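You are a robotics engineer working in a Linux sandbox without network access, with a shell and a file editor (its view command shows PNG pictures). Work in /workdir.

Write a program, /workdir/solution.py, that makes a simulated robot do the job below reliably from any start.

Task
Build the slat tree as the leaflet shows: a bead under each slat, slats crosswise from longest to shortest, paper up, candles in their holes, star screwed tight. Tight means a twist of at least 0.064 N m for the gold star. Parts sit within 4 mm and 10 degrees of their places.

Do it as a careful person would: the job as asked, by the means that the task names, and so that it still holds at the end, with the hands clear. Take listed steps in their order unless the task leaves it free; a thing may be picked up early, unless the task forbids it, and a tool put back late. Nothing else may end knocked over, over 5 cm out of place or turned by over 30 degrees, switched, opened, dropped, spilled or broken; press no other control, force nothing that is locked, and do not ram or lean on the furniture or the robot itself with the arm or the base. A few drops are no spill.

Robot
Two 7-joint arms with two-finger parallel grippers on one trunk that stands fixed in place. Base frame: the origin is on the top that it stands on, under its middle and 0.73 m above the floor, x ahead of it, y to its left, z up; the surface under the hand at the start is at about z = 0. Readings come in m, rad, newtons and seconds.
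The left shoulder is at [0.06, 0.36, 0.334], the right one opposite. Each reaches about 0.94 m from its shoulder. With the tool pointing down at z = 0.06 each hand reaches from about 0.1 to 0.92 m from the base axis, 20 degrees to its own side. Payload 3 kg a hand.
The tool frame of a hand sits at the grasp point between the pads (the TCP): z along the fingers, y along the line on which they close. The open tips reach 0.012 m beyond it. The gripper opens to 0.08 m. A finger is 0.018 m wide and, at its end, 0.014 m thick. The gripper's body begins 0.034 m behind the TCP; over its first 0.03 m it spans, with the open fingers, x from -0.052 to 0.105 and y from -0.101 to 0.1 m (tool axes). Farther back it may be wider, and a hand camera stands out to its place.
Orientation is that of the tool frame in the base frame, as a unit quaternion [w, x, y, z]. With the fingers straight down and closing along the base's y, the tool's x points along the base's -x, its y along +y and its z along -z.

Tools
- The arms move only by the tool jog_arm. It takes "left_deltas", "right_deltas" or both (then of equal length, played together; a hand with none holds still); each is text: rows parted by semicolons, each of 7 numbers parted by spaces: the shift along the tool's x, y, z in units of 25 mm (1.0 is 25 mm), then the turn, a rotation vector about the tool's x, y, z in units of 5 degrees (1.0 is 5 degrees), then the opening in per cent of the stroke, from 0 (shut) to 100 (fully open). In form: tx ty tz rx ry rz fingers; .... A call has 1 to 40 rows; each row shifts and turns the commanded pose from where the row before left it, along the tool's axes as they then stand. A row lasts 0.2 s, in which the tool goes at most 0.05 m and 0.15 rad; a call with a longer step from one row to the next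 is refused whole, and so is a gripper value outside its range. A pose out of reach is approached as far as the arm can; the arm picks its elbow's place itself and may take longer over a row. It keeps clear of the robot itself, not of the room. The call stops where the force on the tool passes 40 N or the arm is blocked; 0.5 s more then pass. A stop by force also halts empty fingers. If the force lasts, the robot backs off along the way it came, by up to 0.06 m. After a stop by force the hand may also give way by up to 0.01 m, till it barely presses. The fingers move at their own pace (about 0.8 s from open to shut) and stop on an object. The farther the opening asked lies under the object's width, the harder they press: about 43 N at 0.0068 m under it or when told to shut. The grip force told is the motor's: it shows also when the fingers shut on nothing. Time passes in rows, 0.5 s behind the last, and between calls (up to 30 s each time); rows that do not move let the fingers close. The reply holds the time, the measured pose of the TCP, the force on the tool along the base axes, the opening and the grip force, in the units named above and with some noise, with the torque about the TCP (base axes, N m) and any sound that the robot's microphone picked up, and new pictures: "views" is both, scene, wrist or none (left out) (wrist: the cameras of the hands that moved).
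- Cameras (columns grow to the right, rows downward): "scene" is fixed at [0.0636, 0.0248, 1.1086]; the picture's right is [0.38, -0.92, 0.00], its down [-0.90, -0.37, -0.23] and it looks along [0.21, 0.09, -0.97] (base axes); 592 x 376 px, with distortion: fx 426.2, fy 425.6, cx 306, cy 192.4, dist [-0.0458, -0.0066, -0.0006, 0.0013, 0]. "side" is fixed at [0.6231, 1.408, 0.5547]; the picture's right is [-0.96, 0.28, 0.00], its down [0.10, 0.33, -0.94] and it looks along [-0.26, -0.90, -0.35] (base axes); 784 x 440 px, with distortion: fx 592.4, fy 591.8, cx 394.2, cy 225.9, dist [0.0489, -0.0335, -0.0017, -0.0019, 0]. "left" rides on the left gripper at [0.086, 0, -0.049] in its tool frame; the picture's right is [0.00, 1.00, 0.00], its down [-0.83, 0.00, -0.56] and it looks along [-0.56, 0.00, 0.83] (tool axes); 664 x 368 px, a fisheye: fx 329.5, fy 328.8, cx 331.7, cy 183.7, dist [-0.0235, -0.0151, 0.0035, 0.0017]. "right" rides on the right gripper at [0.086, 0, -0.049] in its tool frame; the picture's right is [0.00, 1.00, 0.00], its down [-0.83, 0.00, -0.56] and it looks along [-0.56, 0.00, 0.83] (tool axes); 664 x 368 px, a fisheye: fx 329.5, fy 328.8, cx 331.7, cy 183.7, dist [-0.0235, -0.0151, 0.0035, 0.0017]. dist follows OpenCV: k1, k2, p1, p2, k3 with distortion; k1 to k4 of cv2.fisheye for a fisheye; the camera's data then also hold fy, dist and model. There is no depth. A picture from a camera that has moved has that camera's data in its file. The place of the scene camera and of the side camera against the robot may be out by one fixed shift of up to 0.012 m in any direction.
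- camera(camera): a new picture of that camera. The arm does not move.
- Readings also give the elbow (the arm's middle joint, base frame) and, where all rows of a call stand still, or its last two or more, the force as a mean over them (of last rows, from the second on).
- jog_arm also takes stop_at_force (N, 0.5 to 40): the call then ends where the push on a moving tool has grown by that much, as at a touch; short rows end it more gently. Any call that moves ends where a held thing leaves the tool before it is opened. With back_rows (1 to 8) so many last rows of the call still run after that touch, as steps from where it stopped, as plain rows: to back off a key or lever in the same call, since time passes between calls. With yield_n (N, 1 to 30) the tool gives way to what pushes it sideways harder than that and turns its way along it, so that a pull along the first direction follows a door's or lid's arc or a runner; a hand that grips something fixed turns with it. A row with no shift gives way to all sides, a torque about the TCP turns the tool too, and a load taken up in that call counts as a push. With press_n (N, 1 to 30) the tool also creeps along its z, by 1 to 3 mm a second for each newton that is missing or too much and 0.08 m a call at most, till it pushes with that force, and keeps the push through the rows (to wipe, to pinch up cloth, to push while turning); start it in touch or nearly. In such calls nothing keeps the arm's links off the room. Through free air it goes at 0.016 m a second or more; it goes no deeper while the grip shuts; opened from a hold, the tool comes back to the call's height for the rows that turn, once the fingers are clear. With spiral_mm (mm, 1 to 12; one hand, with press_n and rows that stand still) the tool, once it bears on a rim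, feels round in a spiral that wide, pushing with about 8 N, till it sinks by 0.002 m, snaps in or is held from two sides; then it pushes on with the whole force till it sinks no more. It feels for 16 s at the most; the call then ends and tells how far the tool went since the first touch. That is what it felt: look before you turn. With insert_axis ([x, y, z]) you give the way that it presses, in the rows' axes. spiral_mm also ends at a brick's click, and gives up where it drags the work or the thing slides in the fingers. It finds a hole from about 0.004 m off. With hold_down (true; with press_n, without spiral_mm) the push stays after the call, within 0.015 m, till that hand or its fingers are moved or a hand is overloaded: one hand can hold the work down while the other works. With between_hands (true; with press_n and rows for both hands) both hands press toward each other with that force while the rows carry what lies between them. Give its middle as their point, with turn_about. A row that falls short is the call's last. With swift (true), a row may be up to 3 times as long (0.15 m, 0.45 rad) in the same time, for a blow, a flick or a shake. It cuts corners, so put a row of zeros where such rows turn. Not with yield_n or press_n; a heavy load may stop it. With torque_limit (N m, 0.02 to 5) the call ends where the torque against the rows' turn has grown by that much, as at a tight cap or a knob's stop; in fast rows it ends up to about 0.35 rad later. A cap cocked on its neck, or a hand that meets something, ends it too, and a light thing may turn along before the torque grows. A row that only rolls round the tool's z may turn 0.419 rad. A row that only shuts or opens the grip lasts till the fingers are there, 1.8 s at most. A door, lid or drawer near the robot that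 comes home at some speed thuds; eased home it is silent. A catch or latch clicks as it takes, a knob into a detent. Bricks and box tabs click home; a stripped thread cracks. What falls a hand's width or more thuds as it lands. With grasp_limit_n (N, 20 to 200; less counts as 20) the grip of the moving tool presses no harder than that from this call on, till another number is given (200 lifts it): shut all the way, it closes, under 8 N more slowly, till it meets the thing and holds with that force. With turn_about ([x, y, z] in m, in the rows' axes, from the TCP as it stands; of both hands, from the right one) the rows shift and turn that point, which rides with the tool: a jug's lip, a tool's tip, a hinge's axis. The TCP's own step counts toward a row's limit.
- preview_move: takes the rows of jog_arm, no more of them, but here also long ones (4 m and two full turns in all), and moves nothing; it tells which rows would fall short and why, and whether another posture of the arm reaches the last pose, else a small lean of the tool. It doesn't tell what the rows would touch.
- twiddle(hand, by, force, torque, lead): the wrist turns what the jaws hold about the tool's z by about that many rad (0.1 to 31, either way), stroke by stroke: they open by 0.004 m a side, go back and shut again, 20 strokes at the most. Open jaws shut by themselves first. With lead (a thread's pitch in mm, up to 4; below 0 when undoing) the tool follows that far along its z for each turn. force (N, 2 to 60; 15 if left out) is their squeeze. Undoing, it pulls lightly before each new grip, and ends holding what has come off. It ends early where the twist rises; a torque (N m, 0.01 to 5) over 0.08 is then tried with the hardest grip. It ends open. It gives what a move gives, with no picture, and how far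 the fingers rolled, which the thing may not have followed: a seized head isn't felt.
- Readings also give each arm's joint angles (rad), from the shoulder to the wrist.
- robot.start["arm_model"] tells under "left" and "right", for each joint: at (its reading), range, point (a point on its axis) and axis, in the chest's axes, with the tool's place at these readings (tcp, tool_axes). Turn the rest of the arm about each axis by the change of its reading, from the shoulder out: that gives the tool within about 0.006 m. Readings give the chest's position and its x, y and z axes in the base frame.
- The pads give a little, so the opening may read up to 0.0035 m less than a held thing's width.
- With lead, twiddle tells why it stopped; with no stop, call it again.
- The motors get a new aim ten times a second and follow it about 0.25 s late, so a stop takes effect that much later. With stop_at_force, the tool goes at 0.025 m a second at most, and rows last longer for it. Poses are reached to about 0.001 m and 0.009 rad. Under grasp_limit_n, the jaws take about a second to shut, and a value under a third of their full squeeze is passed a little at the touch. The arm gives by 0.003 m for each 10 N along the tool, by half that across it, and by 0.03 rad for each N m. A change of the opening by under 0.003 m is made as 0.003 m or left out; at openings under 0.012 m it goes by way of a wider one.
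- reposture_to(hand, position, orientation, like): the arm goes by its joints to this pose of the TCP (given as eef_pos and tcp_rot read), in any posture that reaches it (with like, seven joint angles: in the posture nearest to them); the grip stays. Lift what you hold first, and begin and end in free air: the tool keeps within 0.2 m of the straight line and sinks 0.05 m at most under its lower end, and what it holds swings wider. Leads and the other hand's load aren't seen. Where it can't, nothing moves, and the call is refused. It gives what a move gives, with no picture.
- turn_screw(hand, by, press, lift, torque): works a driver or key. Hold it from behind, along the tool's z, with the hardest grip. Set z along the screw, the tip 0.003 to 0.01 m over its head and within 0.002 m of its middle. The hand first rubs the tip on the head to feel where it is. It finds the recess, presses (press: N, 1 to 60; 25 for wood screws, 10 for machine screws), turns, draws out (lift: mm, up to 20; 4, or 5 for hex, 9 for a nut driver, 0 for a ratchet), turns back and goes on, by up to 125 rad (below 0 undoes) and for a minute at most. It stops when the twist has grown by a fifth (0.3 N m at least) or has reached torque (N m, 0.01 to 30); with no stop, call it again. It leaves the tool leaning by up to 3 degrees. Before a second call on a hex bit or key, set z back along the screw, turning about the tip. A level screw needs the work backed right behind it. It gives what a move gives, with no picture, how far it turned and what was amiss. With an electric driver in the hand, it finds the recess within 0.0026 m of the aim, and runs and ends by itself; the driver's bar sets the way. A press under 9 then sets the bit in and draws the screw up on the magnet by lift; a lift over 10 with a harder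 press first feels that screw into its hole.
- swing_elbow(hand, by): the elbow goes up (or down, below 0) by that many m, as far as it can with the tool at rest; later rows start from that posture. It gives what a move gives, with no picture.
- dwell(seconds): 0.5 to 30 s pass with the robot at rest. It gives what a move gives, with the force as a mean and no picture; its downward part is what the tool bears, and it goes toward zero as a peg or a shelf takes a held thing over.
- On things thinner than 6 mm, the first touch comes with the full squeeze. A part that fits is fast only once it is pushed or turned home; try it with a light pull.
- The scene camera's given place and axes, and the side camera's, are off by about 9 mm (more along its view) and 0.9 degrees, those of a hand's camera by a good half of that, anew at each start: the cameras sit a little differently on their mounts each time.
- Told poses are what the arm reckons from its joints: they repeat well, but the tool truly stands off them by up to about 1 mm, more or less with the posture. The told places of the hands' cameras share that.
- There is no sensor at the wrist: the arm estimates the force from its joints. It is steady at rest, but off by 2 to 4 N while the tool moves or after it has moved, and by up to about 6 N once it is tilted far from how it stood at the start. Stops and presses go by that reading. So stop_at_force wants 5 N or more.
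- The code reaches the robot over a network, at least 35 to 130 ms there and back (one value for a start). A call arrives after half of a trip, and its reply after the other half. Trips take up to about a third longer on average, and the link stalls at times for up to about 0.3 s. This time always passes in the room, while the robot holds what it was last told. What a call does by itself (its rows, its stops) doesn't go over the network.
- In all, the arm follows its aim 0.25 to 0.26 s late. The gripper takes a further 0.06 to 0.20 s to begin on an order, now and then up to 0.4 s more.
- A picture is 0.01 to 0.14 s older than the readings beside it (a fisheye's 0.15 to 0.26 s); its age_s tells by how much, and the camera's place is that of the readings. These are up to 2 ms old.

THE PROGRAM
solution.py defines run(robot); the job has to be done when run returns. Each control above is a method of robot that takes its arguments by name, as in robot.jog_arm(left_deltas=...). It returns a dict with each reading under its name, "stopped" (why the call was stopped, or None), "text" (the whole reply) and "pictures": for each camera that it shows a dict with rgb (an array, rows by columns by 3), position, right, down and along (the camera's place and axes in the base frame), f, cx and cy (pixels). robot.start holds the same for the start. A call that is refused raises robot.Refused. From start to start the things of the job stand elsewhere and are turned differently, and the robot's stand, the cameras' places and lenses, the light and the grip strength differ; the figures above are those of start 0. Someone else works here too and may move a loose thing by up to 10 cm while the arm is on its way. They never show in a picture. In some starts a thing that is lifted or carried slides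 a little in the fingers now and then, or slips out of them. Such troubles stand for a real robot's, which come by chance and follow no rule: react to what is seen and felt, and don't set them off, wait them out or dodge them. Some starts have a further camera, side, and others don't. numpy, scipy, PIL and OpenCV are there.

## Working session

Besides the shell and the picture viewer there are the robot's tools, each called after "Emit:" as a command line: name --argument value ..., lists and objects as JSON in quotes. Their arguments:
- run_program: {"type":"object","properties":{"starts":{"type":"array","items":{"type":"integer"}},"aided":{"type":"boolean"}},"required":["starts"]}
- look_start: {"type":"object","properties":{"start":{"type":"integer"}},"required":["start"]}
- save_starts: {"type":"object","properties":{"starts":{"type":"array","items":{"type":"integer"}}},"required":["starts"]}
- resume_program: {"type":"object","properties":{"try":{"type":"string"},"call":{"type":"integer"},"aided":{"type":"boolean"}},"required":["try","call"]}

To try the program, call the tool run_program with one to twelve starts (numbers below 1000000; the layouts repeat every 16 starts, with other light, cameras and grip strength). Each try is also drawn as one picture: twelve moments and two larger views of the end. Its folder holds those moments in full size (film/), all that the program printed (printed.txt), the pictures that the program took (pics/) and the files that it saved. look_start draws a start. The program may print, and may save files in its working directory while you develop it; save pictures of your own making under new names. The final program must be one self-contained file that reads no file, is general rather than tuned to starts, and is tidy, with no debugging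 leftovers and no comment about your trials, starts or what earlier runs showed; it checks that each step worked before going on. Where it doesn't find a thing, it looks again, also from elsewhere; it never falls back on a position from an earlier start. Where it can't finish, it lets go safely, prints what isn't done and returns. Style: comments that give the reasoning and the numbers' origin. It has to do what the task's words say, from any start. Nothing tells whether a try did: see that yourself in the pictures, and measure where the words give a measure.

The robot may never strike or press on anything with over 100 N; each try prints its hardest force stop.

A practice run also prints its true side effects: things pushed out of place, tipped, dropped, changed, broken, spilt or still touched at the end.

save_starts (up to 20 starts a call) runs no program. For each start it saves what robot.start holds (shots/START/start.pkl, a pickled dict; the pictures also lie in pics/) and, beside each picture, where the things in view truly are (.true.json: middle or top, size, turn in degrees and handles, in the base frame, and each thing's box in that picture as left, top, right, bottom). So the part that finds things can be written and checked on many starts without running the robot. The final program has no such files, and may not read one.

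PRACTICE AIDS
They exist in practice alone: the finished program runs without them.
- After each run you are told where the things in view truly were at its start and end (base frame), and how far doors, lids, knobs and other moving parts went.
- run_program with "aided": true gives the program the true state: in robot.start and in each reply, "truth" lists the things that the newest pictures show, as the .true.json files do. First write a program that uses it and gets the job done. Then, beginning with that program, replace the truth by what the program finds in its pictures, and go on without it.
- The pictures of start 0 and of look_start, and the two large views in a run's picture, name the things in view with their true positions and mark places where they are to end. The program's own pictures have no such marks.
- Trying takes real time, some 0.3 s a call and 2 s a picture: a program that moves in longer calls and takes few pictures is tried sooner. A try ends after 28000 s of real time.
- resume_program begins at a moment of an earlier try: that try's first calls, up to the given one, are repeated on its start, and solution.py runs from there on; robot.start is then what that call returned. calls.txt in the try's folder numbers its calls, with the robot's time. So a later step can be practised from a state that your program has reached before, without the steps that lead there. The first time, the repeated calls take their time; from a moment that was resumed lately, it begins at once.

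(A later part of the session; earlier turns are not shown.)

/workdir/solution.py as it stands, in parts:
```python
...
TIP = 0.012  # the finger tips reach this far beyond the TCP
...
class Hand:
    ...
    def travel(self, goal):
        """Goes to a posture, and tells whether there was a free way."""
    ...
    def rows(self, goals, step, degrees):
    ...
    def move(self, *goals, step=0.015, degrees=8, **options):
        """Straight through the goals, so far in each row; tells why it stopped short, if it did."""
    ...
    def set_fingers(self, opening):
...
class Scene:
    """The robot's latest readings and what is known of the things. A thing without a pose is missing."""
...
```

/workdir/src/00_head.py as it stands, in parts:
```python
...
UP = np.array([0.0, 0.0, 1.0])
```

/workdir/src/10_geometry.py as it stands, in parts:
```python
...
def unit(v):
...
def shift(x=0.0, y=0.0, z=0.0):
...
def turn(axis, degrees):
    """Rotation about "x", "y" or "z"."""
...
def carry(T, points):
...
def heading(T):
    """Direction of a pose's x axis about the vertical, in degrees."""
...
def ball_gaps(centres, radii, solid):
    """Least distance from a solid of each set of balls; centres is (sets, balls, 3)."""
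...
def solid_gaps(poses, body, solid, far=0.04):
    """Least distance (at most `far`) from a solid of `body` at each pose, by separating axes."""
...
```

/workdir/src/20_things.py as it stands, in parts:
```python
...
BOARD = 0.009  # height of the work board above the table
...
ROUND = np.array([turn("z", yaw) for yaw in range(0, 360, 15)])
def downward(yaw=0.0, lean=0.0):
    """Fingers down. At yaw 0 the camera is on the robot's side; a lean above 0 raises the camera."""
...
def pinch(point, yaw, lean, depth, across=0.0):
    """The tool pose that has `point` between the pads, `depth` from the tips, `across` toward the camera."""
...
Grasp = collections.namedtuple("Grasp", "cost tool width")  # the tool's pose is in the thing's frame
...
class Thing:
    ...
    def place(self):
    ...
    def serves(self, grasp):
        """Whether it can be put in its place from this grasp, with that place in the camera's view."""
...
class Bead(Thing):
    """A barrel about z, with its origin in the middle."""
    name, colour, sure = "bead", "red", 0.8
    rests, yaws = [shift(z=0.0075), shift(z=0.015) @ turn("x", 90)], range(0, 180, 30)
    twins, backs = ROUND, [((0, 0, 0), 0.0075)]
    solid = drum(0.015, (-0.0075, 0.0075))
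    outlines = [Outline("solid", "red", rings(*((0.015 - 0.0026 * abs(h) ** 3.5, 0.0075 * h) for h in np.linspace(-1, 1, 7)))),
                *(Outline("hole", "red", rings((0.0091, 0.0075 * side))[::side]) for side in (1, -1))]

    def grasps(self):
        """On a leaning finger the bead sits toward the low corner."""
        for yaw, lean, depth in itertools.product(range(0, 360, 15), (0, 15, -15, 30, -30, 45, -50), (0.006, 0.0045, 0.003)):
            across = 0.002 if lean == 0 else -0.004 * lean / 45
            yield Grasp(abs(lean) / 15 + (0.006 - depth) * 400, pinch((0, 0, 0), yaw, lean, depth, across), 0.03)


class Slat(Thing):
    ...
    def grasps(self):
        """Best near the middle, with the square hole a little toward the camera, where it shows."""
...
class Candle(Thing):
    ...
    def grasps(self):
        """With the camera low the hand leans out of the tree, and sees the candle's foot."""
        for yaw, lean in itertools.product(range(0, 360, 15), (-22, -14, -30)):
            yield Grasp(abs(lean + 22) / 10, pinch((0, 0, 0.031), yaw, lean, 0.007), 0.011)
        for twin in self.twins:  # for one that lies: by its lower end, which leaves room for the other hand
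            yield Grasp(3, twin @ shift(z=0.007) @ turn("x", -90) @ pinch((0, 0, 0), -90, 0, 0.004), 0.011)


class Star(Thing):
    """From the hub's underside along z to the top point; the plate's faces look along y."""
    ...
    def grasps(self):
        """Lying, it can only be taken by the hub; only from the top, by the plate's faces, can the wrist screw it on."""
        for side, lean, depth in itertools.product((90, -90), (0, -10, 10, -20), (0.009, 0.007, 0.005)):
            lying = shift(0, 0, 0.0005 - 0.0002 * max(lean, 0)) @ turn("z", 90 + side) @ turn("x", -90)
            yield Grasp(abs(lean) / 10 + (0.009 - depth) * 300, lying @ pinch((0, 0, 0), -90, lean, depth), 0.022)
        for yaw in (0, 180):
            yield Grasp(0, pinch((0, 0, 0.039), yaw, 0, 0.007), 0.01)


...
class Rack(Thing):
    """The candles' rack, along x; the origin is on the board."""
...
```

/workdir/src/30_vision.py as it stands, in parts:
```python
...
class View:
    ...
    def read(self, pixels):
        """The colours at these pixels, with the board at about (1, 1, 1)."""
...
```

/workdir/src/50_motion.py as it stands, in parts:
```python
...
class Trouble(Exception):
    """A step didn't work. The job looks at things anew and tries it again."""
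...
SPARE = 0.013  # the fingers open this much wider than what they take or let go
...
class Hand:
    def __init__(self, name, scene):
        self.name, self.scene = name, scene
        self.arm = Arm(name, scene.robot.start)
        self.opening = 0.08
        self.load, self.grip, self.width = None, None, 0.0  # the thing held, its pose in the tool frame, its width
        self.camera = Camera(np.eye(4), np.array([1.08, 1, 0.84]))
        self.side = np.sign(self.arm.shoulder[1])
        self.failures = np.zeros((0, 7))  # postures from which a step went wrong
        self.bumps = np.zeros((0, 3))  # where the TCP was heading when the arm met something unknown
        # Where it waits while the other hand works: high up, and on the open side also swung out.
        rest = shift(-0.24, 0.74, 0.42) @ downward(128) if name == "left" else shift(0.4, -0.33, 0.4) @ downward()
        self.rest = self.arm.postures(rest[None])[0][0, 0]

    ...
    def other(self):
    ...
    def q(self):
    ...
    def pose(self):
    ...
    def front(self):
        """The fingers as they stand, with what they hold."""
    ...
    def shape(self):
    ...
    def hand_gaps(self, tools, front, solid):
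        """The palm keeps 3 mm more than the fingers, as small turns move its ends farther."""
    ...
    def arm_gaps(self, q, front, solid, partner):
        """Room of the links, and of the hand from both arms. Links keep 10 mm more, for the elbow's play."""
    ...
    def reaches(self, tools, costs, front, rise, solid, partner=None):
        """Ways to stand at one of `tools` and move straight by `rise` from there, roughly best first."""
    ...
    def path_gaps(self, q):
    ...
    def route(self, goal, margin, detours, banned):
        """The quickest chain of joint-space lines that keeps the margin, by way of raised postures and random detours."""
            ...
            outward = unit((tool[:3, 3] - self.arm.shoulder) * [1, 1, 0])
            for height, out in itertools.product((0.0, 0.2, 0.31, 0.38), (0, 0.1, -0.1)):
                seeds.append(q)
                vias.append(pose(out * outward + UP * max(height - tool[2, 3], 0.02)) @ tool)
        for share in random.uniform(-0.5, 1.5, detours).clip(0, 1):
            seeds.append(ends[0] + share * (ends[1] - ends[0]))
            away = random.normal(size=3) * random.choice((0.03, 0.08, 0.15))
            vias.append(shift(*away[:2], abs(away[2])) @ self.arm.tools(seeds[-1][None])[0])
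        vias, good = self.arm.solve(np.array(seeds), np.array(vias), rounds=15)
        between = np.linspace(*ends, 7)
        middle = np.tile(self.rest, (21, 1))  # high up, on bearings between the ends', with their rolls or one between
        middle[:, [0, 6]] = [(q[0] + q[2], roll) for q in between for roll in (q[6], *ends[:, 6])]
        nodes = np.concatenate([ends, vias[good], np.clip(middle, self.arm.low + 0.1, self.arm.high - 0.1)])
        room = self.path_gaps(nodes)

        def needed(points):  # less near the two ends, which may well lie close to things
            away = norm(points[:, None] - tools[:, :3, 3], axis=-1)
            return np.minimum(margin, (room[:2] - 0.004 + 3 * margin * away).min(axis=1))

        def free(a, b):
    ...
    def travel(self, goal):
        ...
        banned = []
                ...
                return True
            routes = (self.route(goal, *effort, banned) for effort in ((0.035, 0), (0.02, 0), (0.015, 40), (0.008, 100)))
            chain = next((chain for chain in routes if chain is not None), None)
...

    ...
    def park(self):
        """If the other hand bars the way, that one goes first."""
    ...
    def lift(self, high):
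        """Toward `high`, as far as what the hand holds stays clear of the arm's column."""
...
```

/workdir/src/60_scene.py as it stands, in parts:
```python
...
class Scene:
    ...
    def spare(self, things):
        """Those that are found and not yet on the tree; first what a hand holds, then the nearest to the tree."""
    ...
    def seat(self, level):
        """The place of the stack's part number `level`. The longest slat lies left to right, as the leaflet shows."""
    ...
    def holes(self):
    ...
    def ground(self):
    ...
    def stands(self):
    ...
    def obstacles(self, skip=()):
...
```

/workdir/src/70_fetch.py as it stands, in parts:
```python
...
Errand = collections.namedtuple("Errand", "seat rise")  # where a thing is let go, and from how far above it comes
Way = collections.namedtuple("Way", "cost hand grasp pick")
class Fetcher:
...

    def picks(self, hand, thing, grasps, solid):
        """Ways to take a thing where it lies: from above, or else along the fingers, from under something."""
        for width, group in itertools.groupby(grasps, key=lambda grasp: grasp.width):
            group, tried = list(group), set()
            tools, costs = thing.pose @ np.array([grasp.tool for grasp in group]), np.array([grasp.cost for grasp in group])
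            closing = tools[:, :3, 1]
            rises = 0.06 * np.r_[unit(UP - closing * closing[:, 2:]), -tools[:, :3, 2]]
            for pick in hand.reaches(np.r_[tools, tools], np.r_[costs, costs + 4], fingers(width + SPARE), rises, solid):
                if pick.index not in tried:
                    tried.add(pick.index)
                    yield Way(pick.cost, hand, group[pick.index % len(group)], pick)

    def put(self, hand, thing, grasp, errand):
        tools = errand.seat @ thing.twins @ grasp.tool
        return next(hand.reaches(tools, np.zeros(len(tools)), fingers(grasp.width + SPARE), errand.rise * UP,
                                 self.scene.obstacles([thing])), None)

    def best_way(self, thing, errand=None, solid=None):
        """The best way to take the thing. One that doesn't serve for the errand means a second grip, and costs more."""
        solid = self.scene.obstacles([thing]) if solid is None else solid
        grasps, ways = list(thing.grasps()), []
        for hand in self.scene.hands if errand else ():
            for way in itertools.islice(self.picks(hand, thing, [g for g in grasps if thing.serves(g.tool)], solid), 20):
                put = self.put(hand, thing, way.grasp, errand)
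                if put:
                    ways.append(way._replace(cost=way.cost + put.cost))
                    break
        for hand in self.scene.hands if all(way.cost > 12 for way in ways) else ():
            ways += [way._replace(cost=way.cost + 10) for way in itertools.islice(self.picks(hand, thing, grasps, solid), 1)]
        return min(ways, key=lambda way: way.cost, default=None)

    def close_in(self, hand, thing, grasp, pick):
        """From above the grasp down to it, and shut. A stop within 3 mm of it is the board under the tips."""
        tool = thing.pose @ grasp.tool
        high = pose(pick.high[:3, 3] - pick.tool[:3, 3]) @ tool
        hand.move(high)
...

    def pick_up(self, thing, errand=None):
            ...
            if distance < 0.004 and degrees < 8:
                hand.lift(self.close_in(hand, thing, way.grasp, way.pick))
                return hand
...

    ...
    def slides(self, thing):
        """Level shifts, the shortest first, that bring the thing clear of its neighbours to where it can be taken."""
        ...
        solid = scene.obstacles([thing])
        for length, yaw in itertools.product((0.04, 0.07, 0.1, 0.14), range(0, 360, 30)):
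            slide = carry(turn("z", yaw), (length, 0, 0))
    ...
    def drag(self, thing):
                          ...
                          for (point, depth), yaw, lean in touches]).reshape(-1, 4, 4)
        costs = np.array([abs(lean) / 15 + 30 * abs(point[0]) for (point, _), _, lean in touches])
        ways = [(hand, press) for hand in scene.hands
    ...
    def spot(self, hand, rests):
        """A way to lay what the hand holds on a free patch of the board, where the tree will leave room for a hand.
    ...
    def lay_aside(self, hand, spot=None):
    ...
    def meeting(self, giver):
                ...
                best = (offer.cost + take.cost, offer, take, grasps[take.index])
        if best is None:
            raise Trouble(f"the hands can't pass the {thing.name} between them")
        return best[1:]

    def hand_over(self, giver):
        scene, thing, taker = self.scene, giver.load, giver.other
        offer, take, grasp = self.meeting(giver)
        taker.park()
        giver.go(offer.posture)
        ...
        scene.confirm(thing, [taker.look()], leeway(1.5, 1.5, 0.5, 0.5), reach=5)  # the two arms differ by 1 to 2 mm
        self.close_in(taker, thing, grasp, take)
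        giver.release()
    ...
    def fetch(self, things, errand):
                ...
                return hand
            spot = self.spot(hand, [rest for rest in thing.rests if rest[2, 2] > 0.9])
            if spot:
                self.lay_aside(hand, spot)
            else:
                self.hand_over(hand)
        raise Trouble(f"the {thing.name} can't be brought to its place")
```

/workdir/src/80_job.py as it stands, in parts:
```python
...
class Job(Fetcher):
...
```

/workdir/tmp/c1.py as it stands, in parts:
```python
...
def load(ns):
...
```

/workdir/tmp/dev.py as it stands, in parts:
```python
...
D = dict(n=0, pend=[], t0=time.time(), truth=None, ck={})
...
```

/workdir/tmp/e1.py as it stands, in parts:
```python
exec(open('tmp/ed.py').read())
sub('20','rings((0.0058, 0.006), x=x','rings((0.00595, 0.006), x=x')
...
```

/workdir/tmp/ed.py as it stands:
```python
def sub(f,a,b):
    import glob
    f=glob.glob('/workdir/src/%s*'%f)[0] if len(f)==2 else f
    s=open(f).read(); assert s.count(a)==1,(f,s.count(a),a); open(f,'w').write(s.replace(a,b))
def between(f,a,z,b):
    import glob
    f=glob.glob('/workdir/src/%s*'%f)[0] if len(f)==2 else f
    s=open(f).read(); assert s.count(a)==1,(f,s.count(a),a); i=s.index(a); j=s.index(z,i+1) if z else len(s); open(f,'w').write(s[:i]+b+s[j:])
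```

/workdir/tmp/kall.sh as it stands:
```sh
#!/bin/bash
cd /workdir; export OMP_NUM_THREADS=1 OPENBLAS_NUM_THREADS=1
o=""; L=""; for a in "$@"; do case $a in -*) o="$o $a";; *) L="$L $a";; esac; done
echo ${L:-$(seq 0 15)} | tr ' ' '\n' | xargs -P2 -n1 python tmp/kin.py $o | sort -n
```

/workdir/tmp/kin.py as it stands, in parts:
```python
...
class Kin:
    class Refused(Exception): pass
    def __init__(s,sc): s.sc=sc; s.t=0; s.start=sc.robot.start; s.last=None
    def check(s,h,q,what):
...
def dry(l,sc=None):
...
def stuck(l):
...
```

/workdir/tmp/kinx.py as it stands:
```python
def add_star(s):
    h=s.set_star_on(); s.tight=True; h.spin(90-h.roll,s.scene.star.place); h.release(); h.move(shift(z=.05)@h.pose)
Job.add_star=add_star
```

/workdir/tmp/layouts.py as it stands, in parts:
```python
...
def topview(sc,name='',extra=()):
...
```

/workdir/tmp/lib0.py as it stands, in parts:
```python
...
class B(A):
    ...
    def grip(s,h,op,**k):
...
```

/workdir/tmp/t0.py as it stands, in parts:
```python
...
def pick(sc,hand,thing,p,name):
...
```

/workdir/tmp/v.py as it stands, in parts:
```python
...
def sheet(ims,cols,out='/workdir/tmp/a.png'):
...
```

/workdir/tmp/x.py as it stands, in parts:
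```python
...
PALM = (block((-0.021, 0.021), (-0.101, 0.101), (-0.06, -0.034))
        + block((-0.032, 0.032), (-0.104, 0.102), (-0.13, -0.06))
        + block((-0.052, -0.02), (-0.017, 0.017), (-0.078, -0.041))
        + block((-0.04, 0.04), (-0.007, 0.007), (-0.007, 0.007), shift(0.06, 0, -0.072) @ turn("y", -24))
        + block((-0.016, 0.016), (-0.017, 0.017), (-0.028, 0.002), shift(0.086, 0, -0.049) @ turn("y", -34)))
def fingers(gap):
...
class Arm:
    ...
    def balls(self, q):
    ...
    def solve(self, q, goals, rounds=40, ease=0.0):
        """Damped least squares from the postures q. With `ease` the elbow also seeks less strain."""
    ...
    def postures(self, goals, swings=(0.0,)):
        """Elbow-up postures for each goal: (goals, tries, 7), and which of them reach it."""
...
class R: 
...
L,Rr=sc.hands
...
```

```bash
cd /workdir && cat > tmp/t.py <<'E'
exec(open('/workdir/tmp/kin.py').read())
ims=[]
for l in (3,4,13,6,14,8,15):
    sc=stuck(l); L,R=sc.hands; job=Job(sc); print('---',l)
    for h in sc.hands: print(h.name,h.pose[:3,3],h.pose[:3,2],h.q,h.load and (h.load.name,h.grip[:3,3],h.grip[:3,2]),h.path_gaps(np.array([h.q,h.rest])))
    if l in (3,4,13):
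        t={3:sc.slats[4],4:sc.slats[3],13:sc.spare(sc.beads)[0]}[l]; print(t.place-sc.leaflet.place, t.pose[:3,2])
        solid=sc.obstacles([t]); touches = list(itertools.product(t.backs, range(0, 360, 15), (0, 15, -15, 30)))
        tools = np.array([pinch(carry(t.pose, point) + depth * UP, yaw, lean, 0, -0.009 * np.sign(lean)) for (point, depth), yaw, lean in touches])
        print('ways',[len(list(itertools.islice(h.reaches(tools,np.zeros(len(tools)),fingers(0),.05*UP,solid),50))) for h in sc.hands],'slides',[np.round(s*1000) for s in itertools.islice(job.slides(t),4)])
        line=t.pose[None]; print('gaps',[solid_gaps(line,t.solid,o) for o in (solid,sc.stands(),sc.ground())])
    ims.append(topview(sc,str(l),[(h.shape(),(0,0,0)) for h in sc.hands]))
sheet(ims,3)
E
python tmp/t.py
```

```text
--- 3
left [ 0.25 -0.23  0.08] [-0.12  0.   -0.99] [ 0.97  0.63  0.28  1.9  -0.08  0.67  1.26] None [0.03 0.04]
right [ 0.4  -0.33  0.4 ] [ 0.  0. -1.] [ 0.09 -0.7  -0.    2.54  0.    1.3   0.09] None [0.01 0.01]
[-0.07 -0.17  0.01] [-0.  0.  1.]
ways [50, 50] slides []
gaps [array([0.02]), array([0.04]), array([0.])]
--- 4
left [-0.24  0.74  0.42] [-0. -0. -1.] [-2.24 -0.24  0.    2.11 -0.    1.27 -0.  ] None [0.04 0.04]
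right [0.37 0.27 0.24] [ 0.  0. -1.] [ 1.11  0.57  0.    1.48 -0.    1.09  1.37] None [0.01 0.01]
[-0.36  0.22  0.  ] [-0.27  0.01  0.96]
ways [1, 0] slides [array([ 0., 70.,  0.]), array([  0., 100.,   0.]), array([-50.,  87.,   0.]), array([  0., 140.,   0.])]
gaps [array([0.04]), array([0.02]), array([-0.])]
--- 13
left [0.37 0.14 0.25] [-0.5  -0.01 -0.87] [ 0.26 -0.11  0.24  2.39  0.28  1.34  0.38] None [0.02 0.04]
right [ 0.4  -0.33  0.4 ] [ 0. -0. -1.] [ 0.09 -0.69  0.    2.53 -0.    1.3   0.09] None [0.01 0.01]
[ 0.04 -0.24  0.01] [0.13 0.07 0.99]
ways [0, 0] slides [array([-35., -20.,   0.]), array([-20., -35.,   0.]), array([ -0., -40.,   0.]), array([ -0., -70.,   0.])]
gaps [array([0.01]), array([0.04]), array([-0.])]
--- 6
left [-0.24  0.74  0.42] [ 0.  0. -1.] [-2.24 -0.24  0.    2.11  0.    1.27 -0.  ] None [0.04 0.04]
right [ 0.14 -0.07  0.08] [-0.  0. -1.] [ 0.5  -0.06  0.9   3.01  0.28  0.18 -0.99] ('bead', array([ 0.  , -0.  ,  0.01]), array([ 0.,  0., -1.])) [0.02 0.04]
--- 14
left [-0.24  0.74  0.42] [ 0. -0. -1.] [-2.24 -0.24 -0.    2.11 -0.    1.27 -0.  ] None [0.04 0.04]
right [ 0.4  -0.33  0.4 ] [ 0.  0. -1.] [ 0.09 -0.69 -0.    2.53 -0.    1.3   0.09] None [0.01 0.01]
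--- 8
left [-0.24  0.74  0.42] [-0.  0. -1.] [-2.24 -0.24  0.    2.11 -0.    1.27 -0.  ] None [0.04 0.04]
right [0.2  0.01 0.1 ] [-0.32 -0.19 -0.93] [ 0.81  0.19  0.32  2.52  0.23  0.77 -2.72] None [0.03 0.02]
--- 15
left [ 0.2  -0.29  0.09] [-0.26 -0.15 -0.96] [1.07 0.68 0.26 1.82 0.23 0.61 1.69] ('star', array([-0., -0.,  0.]), array([-0.98, -0.  , -0.17])) [0.   0.04]
right [ 0.4  -0.33  0.4 ] [ 0.  0. -1.] [ 0.09 -0.69 -0.    2.53  0.    1.3   0.09] None [0.01 0.01]
```

View /workdir/tmp/a.png

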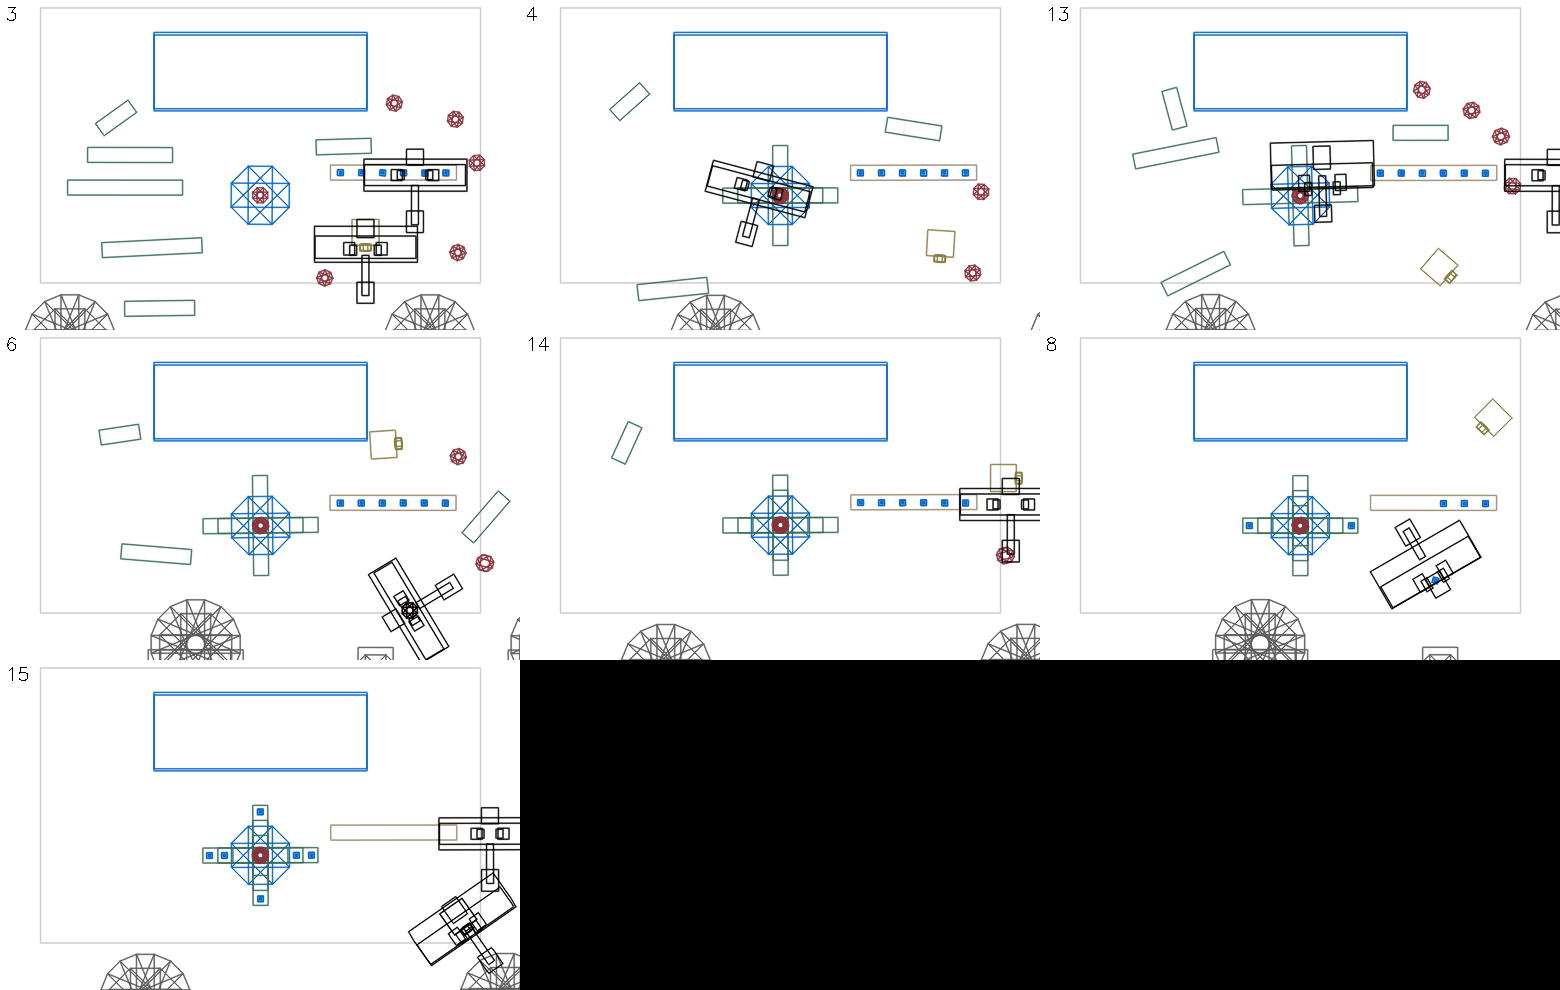

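```bash
cd /workdir && cat > tmp/t.py <<'E'
exec(open('/workdir/tmp/kin.py').read())
def parts(h,q):
    sc=h.scene; T=h.arm.tools(q); f=h.front(); solid=sc.obstacles()+h.other.shape()
    print(' hand',h.hand_gaps(T,f,solid)*1000,'\n arm ',h.arm_gaps(q,f,solid,h.other.q)*1000,'\n self',h.arm_gaps(q,f,[],h.other.q)*1000)
for l in (6,14):
    sc=stuck(l); L,R=sc.hands; job=Job(sc); lv=len(sc.stack); e=Errand(shift(z=max(BOARD + 0.18 - sc.seat(lv)[2, 3], 0.003))@sc.seat(lv),.05); b=sc.spare(sc.beads)[0]
    if l==6: h=R; g=job.put(R,b,Grasp(0,inv(R.grip),.03),e).posture
    else: w=job.best_way(b,e); h=w.hand; g=w.pick.posture; print(w.cost,w.pick.cost)
    print(l,h.name,h.q,g,h.arm.tools(g[None])[0,:3,3],h.arm.low,h.arm.high); parts(h,np.linspace(h.q,g,12)); print(h.arm.tools(np.linspace(h.q,g,12))[:,:3,3].T)
    for eff in ((.008,100),(.004,100),(.008,400)): t=time.time(); print(eff,h.route(g,*eff,[]),time.time()-t)
E
python tmp/t.py
```

```text
6 right [ 0.5  -0.06  0.9   3.01  0.28  0.18 -0.99] [ 1.18  0.36 -0.    1.81  0.    0.97 -1.98] [0.31 0.23 0.25] [-2.86 -1.73 -2.86  0.1  -2.86 -0.58 -3.65] [2.86 1.73 2.86 3.04 2.86 3.12 2.08]
 hand [ 28.84   3.36 -13.62  -2.31  16.3   37.    23.28  19.72  21.88  23.39   3.1   13.5 ] 
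 arm  [ 17.66 -15.94 -35.71 -25.56  -9.72   1.8   16.05  29.79  42.58  54.27  65.78  73.19] 
 self [ 48.44  86.07 124.57 163.28 164.63 143.89 130.94 115.4  104.94  95.98  83.15  73.19]
[[ 0.14  0.14  0.14  0.15  0.16  0.18  0.2   0.22  0.24  0.26  0.28  0.31]
 [-0.07 -0.02  0.01  0.05  0.08  0.11  0.14  0.16  0.18  0.2   0.22  0.23]
 [ 0.08  0.1   0.11  0.12  0.14  0.15  0.17  0.18  0.2   0.21  0.23  0.25]]
(0.008, 100) None 2.2380690574645996
(0.004, 100) [[ 0.51 -0.13  0.78  2.95  0.42  0.3  -1.29]
 [ 0.44 -0.16  0.71  2.76  0.36  0.52 -1.44]
 [ 1.18  0.36 -0.    1.81  0.    0.97 -1.98]] 1.7630078792572021
(0.008, 400) [[ 0.37 -0.29  0.63  2.84  0.32  0.56 -1.41]
 [ 1.18  0.36 -0.    1.81  0.    0.97 -1.98]] 2.121758222579956
5.677234672805594 3.311585460033744
14 left [-2.24 -0.24 -0.    2.11 -0.    1.27 -0.  ] [ 1.06  1.04  0.29  1.11 -0.32  1.26 -3.33] [ 0.3  -0.32  0.08] [-2.86 -1.73 -2.86  0.1  -2.86 -0.58 -3.65] [2.86 1.73 2.86 3.04 2.86 3.12 2.08]
 hand [  37.     37.     37.     37.     37.     37.    -74.87 -127.66 -118.87  -53.94   37.     37.  ] 
 arm  [117.11  91.54  58.18  31.32  26.19 -31.3  -53.03 -65.   -65.   -29.72  28.09  38.91] 
 self [226.48 228.03 228.64 228.84 228.63 228.02 227.01 225.59 223.78 140.28  28.09  38.91]
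[[-0.24 -0.12  0.04  0.22  0.4   0.56  0.68  0.73  0.72  0.64  0.49  0.3 ]
 [ 0.74  0.84  0.91  0.91  0.86  0.74  0.57  0.37  0.16 -0.05 -0.21 -0.32]
 [ 0.42  0.41  0.39  0.36  0.34  0.31  0.28  0.24  0.2   0.16  0.12  0.08]]
(0.008, 100) None 1.951766014099121
(0.004, 100) None 1.9873151779174805
(0.008, 400) [[-1.08 -0.36  0.1   2.39 -0.05  1.2  -1.22]
 [ 0.3   0.03  0.34  2.27 -0.09  1.03 -2.63]
 [ 0.91  0.55  0.35  1.97 -0.3   0.9  -3.26]
 [ 1.06  1.04  0.29  1.11 -0.32  1.26 -3.33]] 12.141806602478027
```

```bash
cd /workdir && python - <<'E'
exec(open('tmp/ed.py').read())
between('70','    def picks(','    def put(','''    def picks(self, hand, thing, grasps, solid):
        """Ways to take a thing where it lies: from above, or else along the fingers, from under something.

        If it leans, the hand may stay up to 16 degrees nearer to level than it does; the pads then square it.
        """
        for width, group in itertools.groupby(grasps, key=lambda grasp: grasp.width):
            options, tried = [], set()
            for grasp in group:
                tool = thing.pose @ grasp.tool
                slope = np.degrees(np.arcsin(np.clip(tool[2, 1], -1, 1)))
                options.append((grasp, tool, grasp.cost))
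                for cant in np.clip(slope, -16, 16) * np.array([0.5, 1]) if 6 < abs(slope) < 25 else ():
                    options.append((grasp, tool @ shift(z=0.007) @ turn("x", cant) @ shift(z=-0.007), grasp.cost + abs(cant) / 4))
            group, tools, costs = (list(column) for column in zip(*options))
            tools, costs = np.array(tools), np.array(costs)
            closing = tools[:, :3, 1]
            rises = 0.06 * np.r_[unit(UP - closing * closing[:, 2:]), -tools[:, :3, 2]]
            for pick in hand.reaches(np.r_[tools, tools], np.r_[costs, costs + 4], fingers(width + SPARE), rises, solid):
                if pick.index not in tried:
                    tried.add(pick.index)
                    yield Way(pick.cost, hand, group[pick.index % len(group)], pick)

''')
sub('70','''    def close_in(self, hand, thing, grasp, pick):
        """From above the grasp down to it, and shut. A stop within 3 mm of it is the board under the tips."""
        tool = thing.pose @ grasp.tool
''','''    def close_in(self, hand, thing, grasp, pick, tool):
        """Down to `tool` the way the pick was planned, and shut. A stop within 3 mm of it is the board under the tips."""
''')
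sub('70','''hand.lift(self.close_in(hand, thing, way.grasp, way.pick))''','''hand.lift(self.close_in(hand, thing, way.grasp, way.pick, thing.pose @ inv(planned) @ way.pick.tool))''')
sub('70','''self.close_in(taker, thing, grasp, take)''','''self.close_in(taker, thing, grasp, take, thing.pose @ grasp.tool)''')
sub('70','(0.04, 0.07, 0.1, 0.14), range(0, 360, 30)','(0.04, 0.07, 0.1, 0.14, 0.19), range(0, 360, 20)')
sub('70','range(0, 360, 15), (0, 15, -15, 30)))','range(0, 360, 15), (0, 15, -15, -25, 30, 45)))')
sub('70','30 * abs(point[0])','40 * norm(point[:2])')
sub('20','twins, backs = ROUND, [((0, 0, 0), 0.0075)]','twins, backs = ROUND, [((x, y, 0), 0.0075) for x, y in ((0, 0), (0.008, 0), (-0.008, 0), (0, 0.008), (0, -0.008))]')
sub('20','(-22, -14, -30)):','(-22, -14, -30, -7, 0, 10)):')
between('70','''        if best is None:
            raise Trouble(f"the hands can't pass''','''        taker.park()''','''        return best

    def hand_over(self, giver, offer, take, grasp):
        scene, thing, taker = self.scene, giver.load, giver.other
''')
between('70','''            spot = self.spot(hand, [rest''',None,'''            spot = self.spot(hand, [rest for rest in thing.rests if rest[2, 2] > 0.9])
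            meeting = not spot and self.meeting(hand)
            if meeting:
                self.hand_over(hand, *meeting[1:])
            else:
                self.lay_aside(hand, spot)
        raise Trouble(f"the {thing.name} can't be brought to its place")
''')
sub('50','else shift(0.4, -0.33, 0.4) @ downward()','else shift(0.4, -0.33, 0.54) @ downward()')
sub('50','''        vias, good = self.arm.solve(np.array(seeds), np.array(vias), rounds=15)
''','''        eases = 0.15 * (np.arange(len(vias)) % 2)[:, None]
        vias, good = self.arm.solve(np.array(seeds), np.array(vias), rounds=15, ease=eases)
''')
between('50','''        middle = np.tile(self.rest''','''        nodes = np.concatenate''','''        # High up, near and far, on bearings between the ends', with their rolls or one between.
        middle = np.array([(q[0] + q[2], raised, 0, bent, 0, wrist, roll) for q in between for roll in (q[6], *ends[:, 6])
                           for raised, bent, wrist in ((-0.24, 2.11, 1.27), (-0.69, 2.53, 1.3))])
''')
sub('50','(0.015, 40), (0.008, 100)))','(0.015, 40), (0.008, 100), (0.006, 400)))')
E
cat > tmp/t.py <<'E'
exec(open('/workdir/tmp/kin.py').read())
s=Star(); 
for g in list(s.grasps())[:24:3]: print('%.1f'%g.cost,inv(g.tool)[:3,2],inv(g.tool)[:3,3]*1000)
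for l in (3,4,13,6,14,8,15):
    sc=stuck(l)
    if l==8: sc.spare(sc.candles)[0].pose=sc.rack.pose@shift(Rack.sockets[3 if heading(sc.rack.pose)<90 and heading(sc.rack.pose)>0 else 2])
    g=Job.step; n=len(sc.stack)+len(sc.lit); Job.undone=lambda s:len(sc.stack)+len(sc.lit)<=n+(l==8) and not s.tight
    sc.hands[1].load or place(sc.hands[1],sc.hands[1].rest); dry(l,sc)
E
cp tmp/stuck*.pkl /tmp/; time python tmp/t.py
```

```text
0.0 [-1. -0. -0.] [0.5 0.  3. ]
1.0 [-0.98 -0.    0.17] [0.49 0.   2.91]
1.0 [-0.98 -0.   -0.17] [-1.48 -0.    2.74]
2.0 [-0.94 -0.    0.34] [0.47 0.   2.83]
0.0 [-1. -0. -0.] [0.5 0.  3. ]
1.0 [-0.98 -0.    0.17] [0.49 0.   2.91]
1.0 [-0.98 -0.   -0.17] [-1.48 -0.    2.74]
2.0 [-0.94 -0.    0.34] [0.47 0.   2.83]
3 t=67 cpu=29 == drag 110 mm slat|== laid 110 mm slat [ 80.21 -329.96 6.03]
4 t=28 cpu=3 take 140 mm slat l lean 42 cost 4.6
13 t=40 cpu=5 == drag bead
6 t=5 cpu=7 TROUBLE at 6 0 the bead slipped out of the fingers
14 t=37 cpu=2 
8 t=40 cpu=14 == laid candle [ -9.83 -300.01 0. ]|== laid candle [ -9.83 -300.01 0. ]|== laid candle [ -9.83 -300.01 0. ]|TROUBLE at 12 2 the candle can't be brought to its place
15 t=3 cpu=3 TROUBLE at 12 6 the star slipped out of the fingers
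real	1m3.446s
user	1m1.975s
sys	0m1.561s
```

```bash
cd /workdir && sed -i 's/def __init__(s,sc): s.sc=sc; /def __init__(s,sc): s.w=max(h.width*bool(h.load) for h in sc.hands)-.001; s.sc=sc; /' tmp/kin.py && python - <<'E'
exec(open('tmp/ed.py').read())
sub('20','yield Grasp(abs(lean) / 10 + (0.009 - depth) * 300, lying','yield Grasp(max(lean / 3, -lean / 10) + (0.009 - depth) * 300, lying')
E
cat > tmp/t.py <<'E'
exec(open('/workdir/tmp/kin.py').read())
sc=stuck(8); L,R=sc.hands; job=Job(sc); c=sc.spare(sc.candles)[0]; slat,x=next(h for h in sc.holes() if h not in sc.lit); seat=slat.pose@shift(x,0,.001); print(seat[:3,3],sc.foot.place)
solid=sc.obstacles([c]); f=fingers(.024)
for lean in (-30,-22,-14,0,10,20,30,45):
    T=np.array([pose(seat[:3,3])@pinch((0,0,.031),yaw,lean,.007) for yaw in range(0,360,15)])
    hg=np.minimum(R.hand_gaps(T,f,solid),R.hand_gaps(shift(z=.025)@T,f,solid)); out=[]
    for i in np.nonzero(hg>.001)[0]:
        o=[]
        for h in sc.hands:
            q,g=h.arm.postures(T[i:i+1],(0,.7,-.7,1.4,-1.4)); o.append('%.0f'%(1000*h.arm_gaps(q[g],f,solid,h.other.rest).max()) if g.any() else '-')
        out.append('%d:%.0f/%s'%(15*i,hg[i]*1000,'/'.join(o)))
    print(lean,*out)
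E
python tmp/t.py
```

```text
[0.22 0.28 0.09] [0.31 0.28 0.01]
-30 0:6/-/-39 15:1/-/-24 345:1/-/-65
-22 0:6/-/-20 15:2/-/-11 345:2/-/-43
-14 0:5/-/-3 15:2/-/7 345:2/-/-15
0
10
20
30 165:1/-/-65 180:2/-/-39 195:1/-/-25
45 165:1/-/-80 180:6/-/-66 195:1/-/-36
```

```bash
cd /workdir && cat > tmp/t.py <<'E'
exec(open('/workdir/tmp/kin.py').read())
sc=stuck(8); L,R=sc.hands; job=Job(sc); c=sc.spare(sc.candles)[0]; slat,x=next(h for h in sc.holes() if h not in sc.lit); seat=slat.pose@shift(x,0,.001); print(seat[:3,3],sc.foot.place)
solid=sc.obstacles([c]); f=fingers(.024)
for q1 in (-2.24,-2.6):
  L.rest[0]=q1
  for lean in (-22,-17,-14,-10,-7):
    yaws=(-8,0,8,15,22,30); T=np.array([pose(seat[:3,3])@pinch((0,0,.031),yaw,lean,.007) for yaw in yaws])
    hg=np.minimum(R.hand_gaps(T,f,solid),R.hand_gaps(shift(z=.025)@T,f,solid)); out=[]
    for i in np.nonzero(hg>-.001)[0]:
        o=[]
        for h in sc.hands[1:]:
            q,g=h.arm.postures(T[i:i+1],(0,.7,-.7,1.4,-1.4)); o.append('%.0f'%(1000*h.arm_gaps(q[g],f,solid,h.other.rest).max()) if g.any() else '-')
        out.append('%d:%.0f/%s'%(yaws[i],hg[i]*1000,'/'.join(o)))
    print(q1,lean,*out)
E
python tmp/t.py
```

```text
[0.22 0.28 0.09] [0.31 0.28 0.01]
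-2.24 -22 -8:4/-33 0:6/-20 8:4/-9 15:2/-11 22:-1/-17
-2.24 -17 -8:4/-14 0:6/-9 8:4/-3 15:2/-0 22:-1/-8
-2.24 -14 -8:3/-9 0:5/-3 8:3/2 15:2/7 22:-0/-2
-2.24 -10 0:1/5
-2.24 -7
-2.6 -22 -8:4/-33 0:6/-20 8:4/-15 15:2/-11 22:-1/-17
-2.6 -17 -8:4/-15 0:6/-9 8:4/-3 15:2/-0 22:-1/-8
-2.6 -14 -8:3/-9 0:5/-3 8:3/2 15:2/7 22:-0/-2
-2.6 -10 0:1/5
-2.6 -7
```

```bash
cd /workdir && python - <<'E'
exec(open('tmp/ed.py').read())
sub('20','(-22, -14, -30, -7, 0, 10)):','(-22, -14, -30, -10)):')
between('70','''        for hand in self.scene.hands if errand else ():''','''        for hand in self.scene.hands if all(''','''        for hand in self.scene.hands if errand else ():
            tried = []
            for way in self.picks(hand, thing, [grasp for grasp in grasps if thing.serves(grasp.tool)], solid):
                if not any(np.allclose(twin, way.grasp.tool) for twin in tried):
                    tried += list(thing.twins @ way.grasp.tool)
                    put = self.put(hand, thing, way.grasp, errand)
                    if put:
                        ways.append(way._replace(cost=way.cost + put.cost))
                    if put or len(tried) > 20 * len(thing.twins):
                        break
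''')
E
time tmp/kall.sh 3 4 6 8 13 14 15 7
```

```text
3 t=225 cpu=99 == laid star [-279.86 -210.19 12.29]|== drag 110 mm slat|== laid 110 mm slat [ 80.21 -329.96 6.03]|TROUBLE at 6 0 no free way for the left arm
4 t=573 cpu=44 take 140 mm slat l lean 42 cost 4.6|== hand_over star
6 t=548 cpu=75 take 200 mm slat l lean 36 cost 5.7|== hand_over star
7 t=607 cpu=58 == laid star [ 79.55 -360.1 12.29]|== hand_over star
8 t=498 cpu=63 == laid bead [-219.85 -270.13 7.51]|== drag star|== laid star [ 50.22 -389.98 12.28]|== drag 80 mm slat|== laid candle [-279.85 -270.15 0. ]|== laid candle [-279.85 -270.15 0. ]|== laid candle [-279.85 -270.15 0. ]|TROUBLE at 12 2 the candle can't be brought to its place
13 t=605 cpu=67 == drag bead|== drag 110 mm slat|== laid star [-279.6 -209.75 10.8 ]|== hand_over star
14 t=560 cpu=58 == drag 110 mm slat|== hand_over star
15 t=585 cpu=57 == laid star [-279.7 -209.36 10.82]|== hand_over star
real	4m43.360s
user	8m36.560s
sys	0m9.365s
```

```bash
cd /workdir && cat > tmp/t.py <<'E'
exec(open('/workdir/tmp/kin.py').read())
def parts(h,q):
    sc=h.scene; T=h.arm.tools(q); f=h.front(); solid=sc.obstacles()+h.other.shape()
    print(' hand',h.hand_gaps(T,f,solid)*1000,'\n arm ',h.arm_gaps(q,f,solid,h.other.q)*1000,'\n self',h.arm_gaps(q,f,[],h.other.q)*1000)
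sc=stuck(8); L,R=sc.hands; job=Job(sc); c=sc.spare(sc.candles)[0]; slat,x=next(h for h in sc.holes() if h not in sc.lit); e=Errand(slat.pose@shift(x,0,.001),.025)
print(heading(slat.pose),heading(c.pose))
for g in list(c.grasps())[:4]: p=job.put(R,c,g,e); print(g.cost,p and (p.cost,p.posture))
sc=stuck(3); L,R=sc.hands; job=Job(sc); lv=6; e=Errand(shift(z=max(BOARD + 0.18 - sc.seat(lv)[2, 3], 0.003))@sc.seat(lv),.05); b=sc.spare(sc.beads)[0]
print(b.place,[(h.pose[:3,3],h.load) for h in sc.hands])
w=job.best_way(b,e); h=w.hand; g=w.pick.posture; print(w.cost,w.pick.cost); place(R,R.rest)
print(h.name,h.q,g,h.arm.tools(g[None])[0,:3,3]); parts(h,np.linspace(h.q,g,12))
E
python tmp/t.py
```

```text
0.007428801991816199 90.83715245587611
0.0 None
0.8 None
0.8 None
1.2 None
[ 0.25 -0.42  0.02] [(array([-0.24,  0.74,  0.42]), None), (array([ 0.4 , -0.33,  0.54]), None)]
6.423593530529483 4.50116362872612
left [-2.24 -0.24  0.    2.11  0.    1.27 -0.01] [1.12 1.24 0.23 0.78 0.33 1.17 1.39] [ 0.25 -0.42  0.08]
 hand [  37.     37.     37.     37.     37.     -6.43 -126.43 -175.84 -149.09  -66.05   37.     37.  ] 
 arm  [ 71.71  76.79  60.32  34.49  18.07 -43.06 -65.   -65.   -65.   -47.2   67.98  33.93] 
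 self [226.48 230.36 232.7  234.01 234.3  233.57 231.83 229.09 225.37 200.17 134.92  59.36]
```

```bash
cd /workdir && cat > tmp/t.py <<'E'
exec(open('/workdir/tmp/kin.py').read())
sc=stuck(8); L,R=sc.hands; job=Job(sc); c=sc.spare(sc.candles)[0]; slat,x=next(h for h in sc.holes() if h not in sc.lit); seat=slat.pose@shift(x,0,.001)
solid=sc.obstacles([c]); f=fingers(.024); O=L.arm.balls(L.rest[None])[0]
for lean,yaw in ((-14,15),(-10,0),(-14,0),(-12,8),(-22,8)):
  for dz in (0,.025):
    T=(pose(seat[:3,3]+dz*UP)@pinch((0,0,.031),yaw,lean,.007))[None]; q,g=R.arm.postures(T,(0,.7,-.7,1.4,-1.4)); q=q[g]; a=R.arm_gaps(q,f,solid,L.rest); q=q[a.argmax()]
    B=R.arm.balls(q[None])[0]; D=norm(B[:,None]-O,axis=-1)-R.arm.radii[:,None]-L.arm.radii; i,j=np.unravel_index(D.argmin(),D.shape)
    pg=[ball_gaps(carry(inv(T[0]),O)[None],L.arm.radii,[b])[0]*1000 for b in PALM]
    print(lean,yaw,dz,'arm %.0f'%(a.max()*1000),'balls %.0f'%(D.min()*1000),i,j,'palm',np.array(pg),'stand %.0f %.0f'%(1000*ball_gaps(B[None],R.arm.radii,L.arm.stand)[0],1000*solid_gaps(T,PALM,L.arm.stand)[0]),'hand %.0f'%(1000*R.hand_gaps(T,f,solid)[0]),q)
E
python tmp/t.py
```

```text
-14 15 0 arm 7 balls 17 21 6 palm [ 42.79  16.5  112.34  56.63  44.91] stand 31 -15 hand 4 [ 1.44  0.55 -0.09  1.87 -0.29  0.63  1.33]
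-14 15 0.025 arm -3 balls 7 21 6 palm [ 45.8   13.62 110.65  57.56  45.27] stand 51 2 hand 2 [ 1.19  0.52  0.18  1.86 -0.47  0.71  1.44]
-10 0 0 arm 5 balls 18 21 6 palm [ 71.61  36.97 121.61  31.54  14.8 ] stand 34 -21 hand 3 [ 1.41  0.57 -0.06  1.81 -0.21  0.73  1.51]
-10 0 0.025 arm -1 balls 9 21 6 palm [ 73.33  17.53 119.99  34.84  18.31] stand 53 -20 hand 1 [ 1.21  0.54  0.16  1.8  -0.36  0.8   1.6 ]
-14 0 0 arm -3 balls 7 21 6 palm [ 67.3   36.34 116.08  30.15  14.15] stand 27 -22 hand 7 [ 1.3   0.57  0.07  1.81 -0.41  0.75  1.66]
-14 0 0.025 arm -13 balls -3 21 6 palm [ 69.74  15.42 114.43  31.36  14.72] stand 47 -22 hand 5 [ 1.28  0.53  0.1   1.81 -0.41  0.79  1.65]
-12 8 0 arm 6 balls 16 21 6 palm [ 56.75  32.45 116.57  43.96  29.82] stand 32 -6 hand 3 [ 1.19  0.57  0.18  1.83 -0.45  0.72  1.53]
-12 8 0.025 arm -3 balls 7 21 6 palm [ 59.04  12.29 114.92  45.95  31.54] stand 51 -6 hand 1 [ 1.19  0.53  0.19  1.83 -0.43  0.76  1.51]
-22 8 0 arm -9 balls 1 21 3 palm [ 46.6   10.24 104.06  44.71  31.89] stand 17 -16 hand 9 [ 1.39  0.56 -0.01  1.86 -0.59  0.68  1.7 ]
-22 8 0.025 arm -22 balls -12 21 6 palm [ 50.27  15.27 102.14  41.8   28.48] stand 38 -7 hand 4 [ 1.35  0.51  0.04  1.86 -0.59  0.73  1.68]
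```

```bash
cd /workdir && cat src/*.py > solution.py && cat >> solution.py <<'E'

def run(robot):
    np.set_printoptions(precision=1,suppress=True)
    def log(*a): print(*a,file=open('log.txt','a'))
    sc=Scene(robot); sc.leaflet.pose=shift(.4796,.28,BOARD); sc.foot.pose=shift(.3096,.28,BOARD)
    L,R=sc.hands
    for h in sc.hands: h.move(shift(0.36, h.side*.3, 0.42) @ downward(), step=0.04)
    L.park(); R.set_fingers(0)
    # fingertips straight at the column, from the right front
    for z in (.06,.1,.14,.17,.2,.24,.28,.334):
      for bear in (-60,):
        d=-carry(turn('z',bear),(1,0,0)); T=pose(np.r_[.06,.36,z]-d*.17)@downward(bear+180,70)@turn('z',180) if 0 else pose(np.r_[.06,.36,z]-d*.17)@downward(bear,60)@turn('z',0)
        T=pose(np.r_[.06,.36,z]-d*.17)@downward(bear+180,-60)@turn('z',180)
        r=next(R.reaches(T[None],[0],R.front(),np.zeros(3),sc.obstacles(),L.q),None)
        if not r or not R.travel(r.posture): log('no',z); continue
        T=R.pose; goals=[pose(d*s)@T for s in np.arange(.005,.125,.005)]
        p=robot.preview_move(right_deltas=R.rows(goals,.01,5)); log('PREV',z,T[:3,2],p['text'][:500])
        st=R.move(goals[-1],step=.003+.0002,stop_at_force=8); tip=carry(R.pose,(0,0,TIP))
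        log('  went',norm(tip[:2]-[.06,.36])*1000,tip[2]*1000,sc.readings['right_force'],st,'|',sc.readings['text'][:200].replace('\n',' '))
        R.move(T)
E
python -c "import ast;ast.parse(open('solution.py').read())"
```

```text
(no output)
```

Emit:
run_program --starts '[136]'

```text
start 136: the program ran to its end; ended at 79 s after 37 calls; force stops 0; side effects: none; picture: runs/031_start136/film.png
truly, at the start (base frame, m): red spacer bead middle [0.212, 0.229, 0.017], turned -138.0 degrees; longest tree slat middle [0.324, 0.55, 0.015], turned -90.0 degrees; red spacer bead middle [0.214, 0.105, 0.017], turned 51.0 degrees; red spacer bead middle [0.299, 0.147, 0.017], turned 107.0 degrees; long tree slat middle [0.389, 0.54, 0.015], turned -90.0 degrees; red spacer bead middle [0.222, -0.102, 0.017], turned -6.0 degrees; medium tree slat middle [0.259, 0.52, 0.015], turned -90.0 degrees; red spacer bead middle [0.285, -0.167, 0.013], turned -42.0 degrees; short tree slat middle [0.468, 0.026, 0.015], turned 17.0 degrees; red spacer bead middle [0.224, 0.162, 0.017], turned 91.0 degrees; shortest tree slat middle [0.511, 0.568, 0.015], turned 33.0 degrees; wooden peg candle middle [0.354, 0.12, 0.034], turned -90.0 degrees; wooden peg candle middle [0.354, 0.078, 0.034], turned -90.0 degrees; wooden peg candle middle [0.354, 0.036, 0.034], turned -90.0 degrees; wooden peg candle middle [0.354, -0.006, 0.034], turned -90.0 degrees; wooden peg candle middle [0.354, -0.048, 0.034], turned -90.0 degrees
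truly, at the end (base frame, m): red spacer bead middle [0.212, 0.229, 0.017], turned -138.0 degrees; longest tree slat middle [0.324, 0.55, 0.015], turned -90.0 degrees; red spacer bead middle [0.214, 0.105, 0.017], turned 51.0 degrees; extra long tree slat middle [0.137, 0.578, 0.015], turned 76.0 degrees; red spacer bead middle [0.299, 0.147, 0.017], turned 107.0 degrees; long tree slat middle [0.389, 0.54, 0.015], turned -90.0 degrees; red spacer bead middle [0.222, -0.102, 0.017], turned -6.0 degrees; medium tree slat middle [0.259, 0.52, 0.015], turned -90.0 degrees; red spacer bead middle [0.285, -0.167, 0.013], turned -42.0 degrees; short tree slat middle [0.468, 0.026, 0.015], turned 17.0 degrees; red spacer bead middle [0.224, 0.162, 0.017], turned 91.0 degrees; shortest tree slat middle [0.511, 0.568, 0.015], turned 33.0 degrees; wooden peg candle middle [0.354, 0.12, 0.034], turned -90.0 degrees; wooden peg candle middle [0.354, 0.078, 0.034], turned -90.0 degrees; wooden peg candle middle [0.354, 0.036, 0.034], turned -90.0 degrees; wooden peg candle middle [0.354, -0.006, 0.034], turned -90.0 degrees
```

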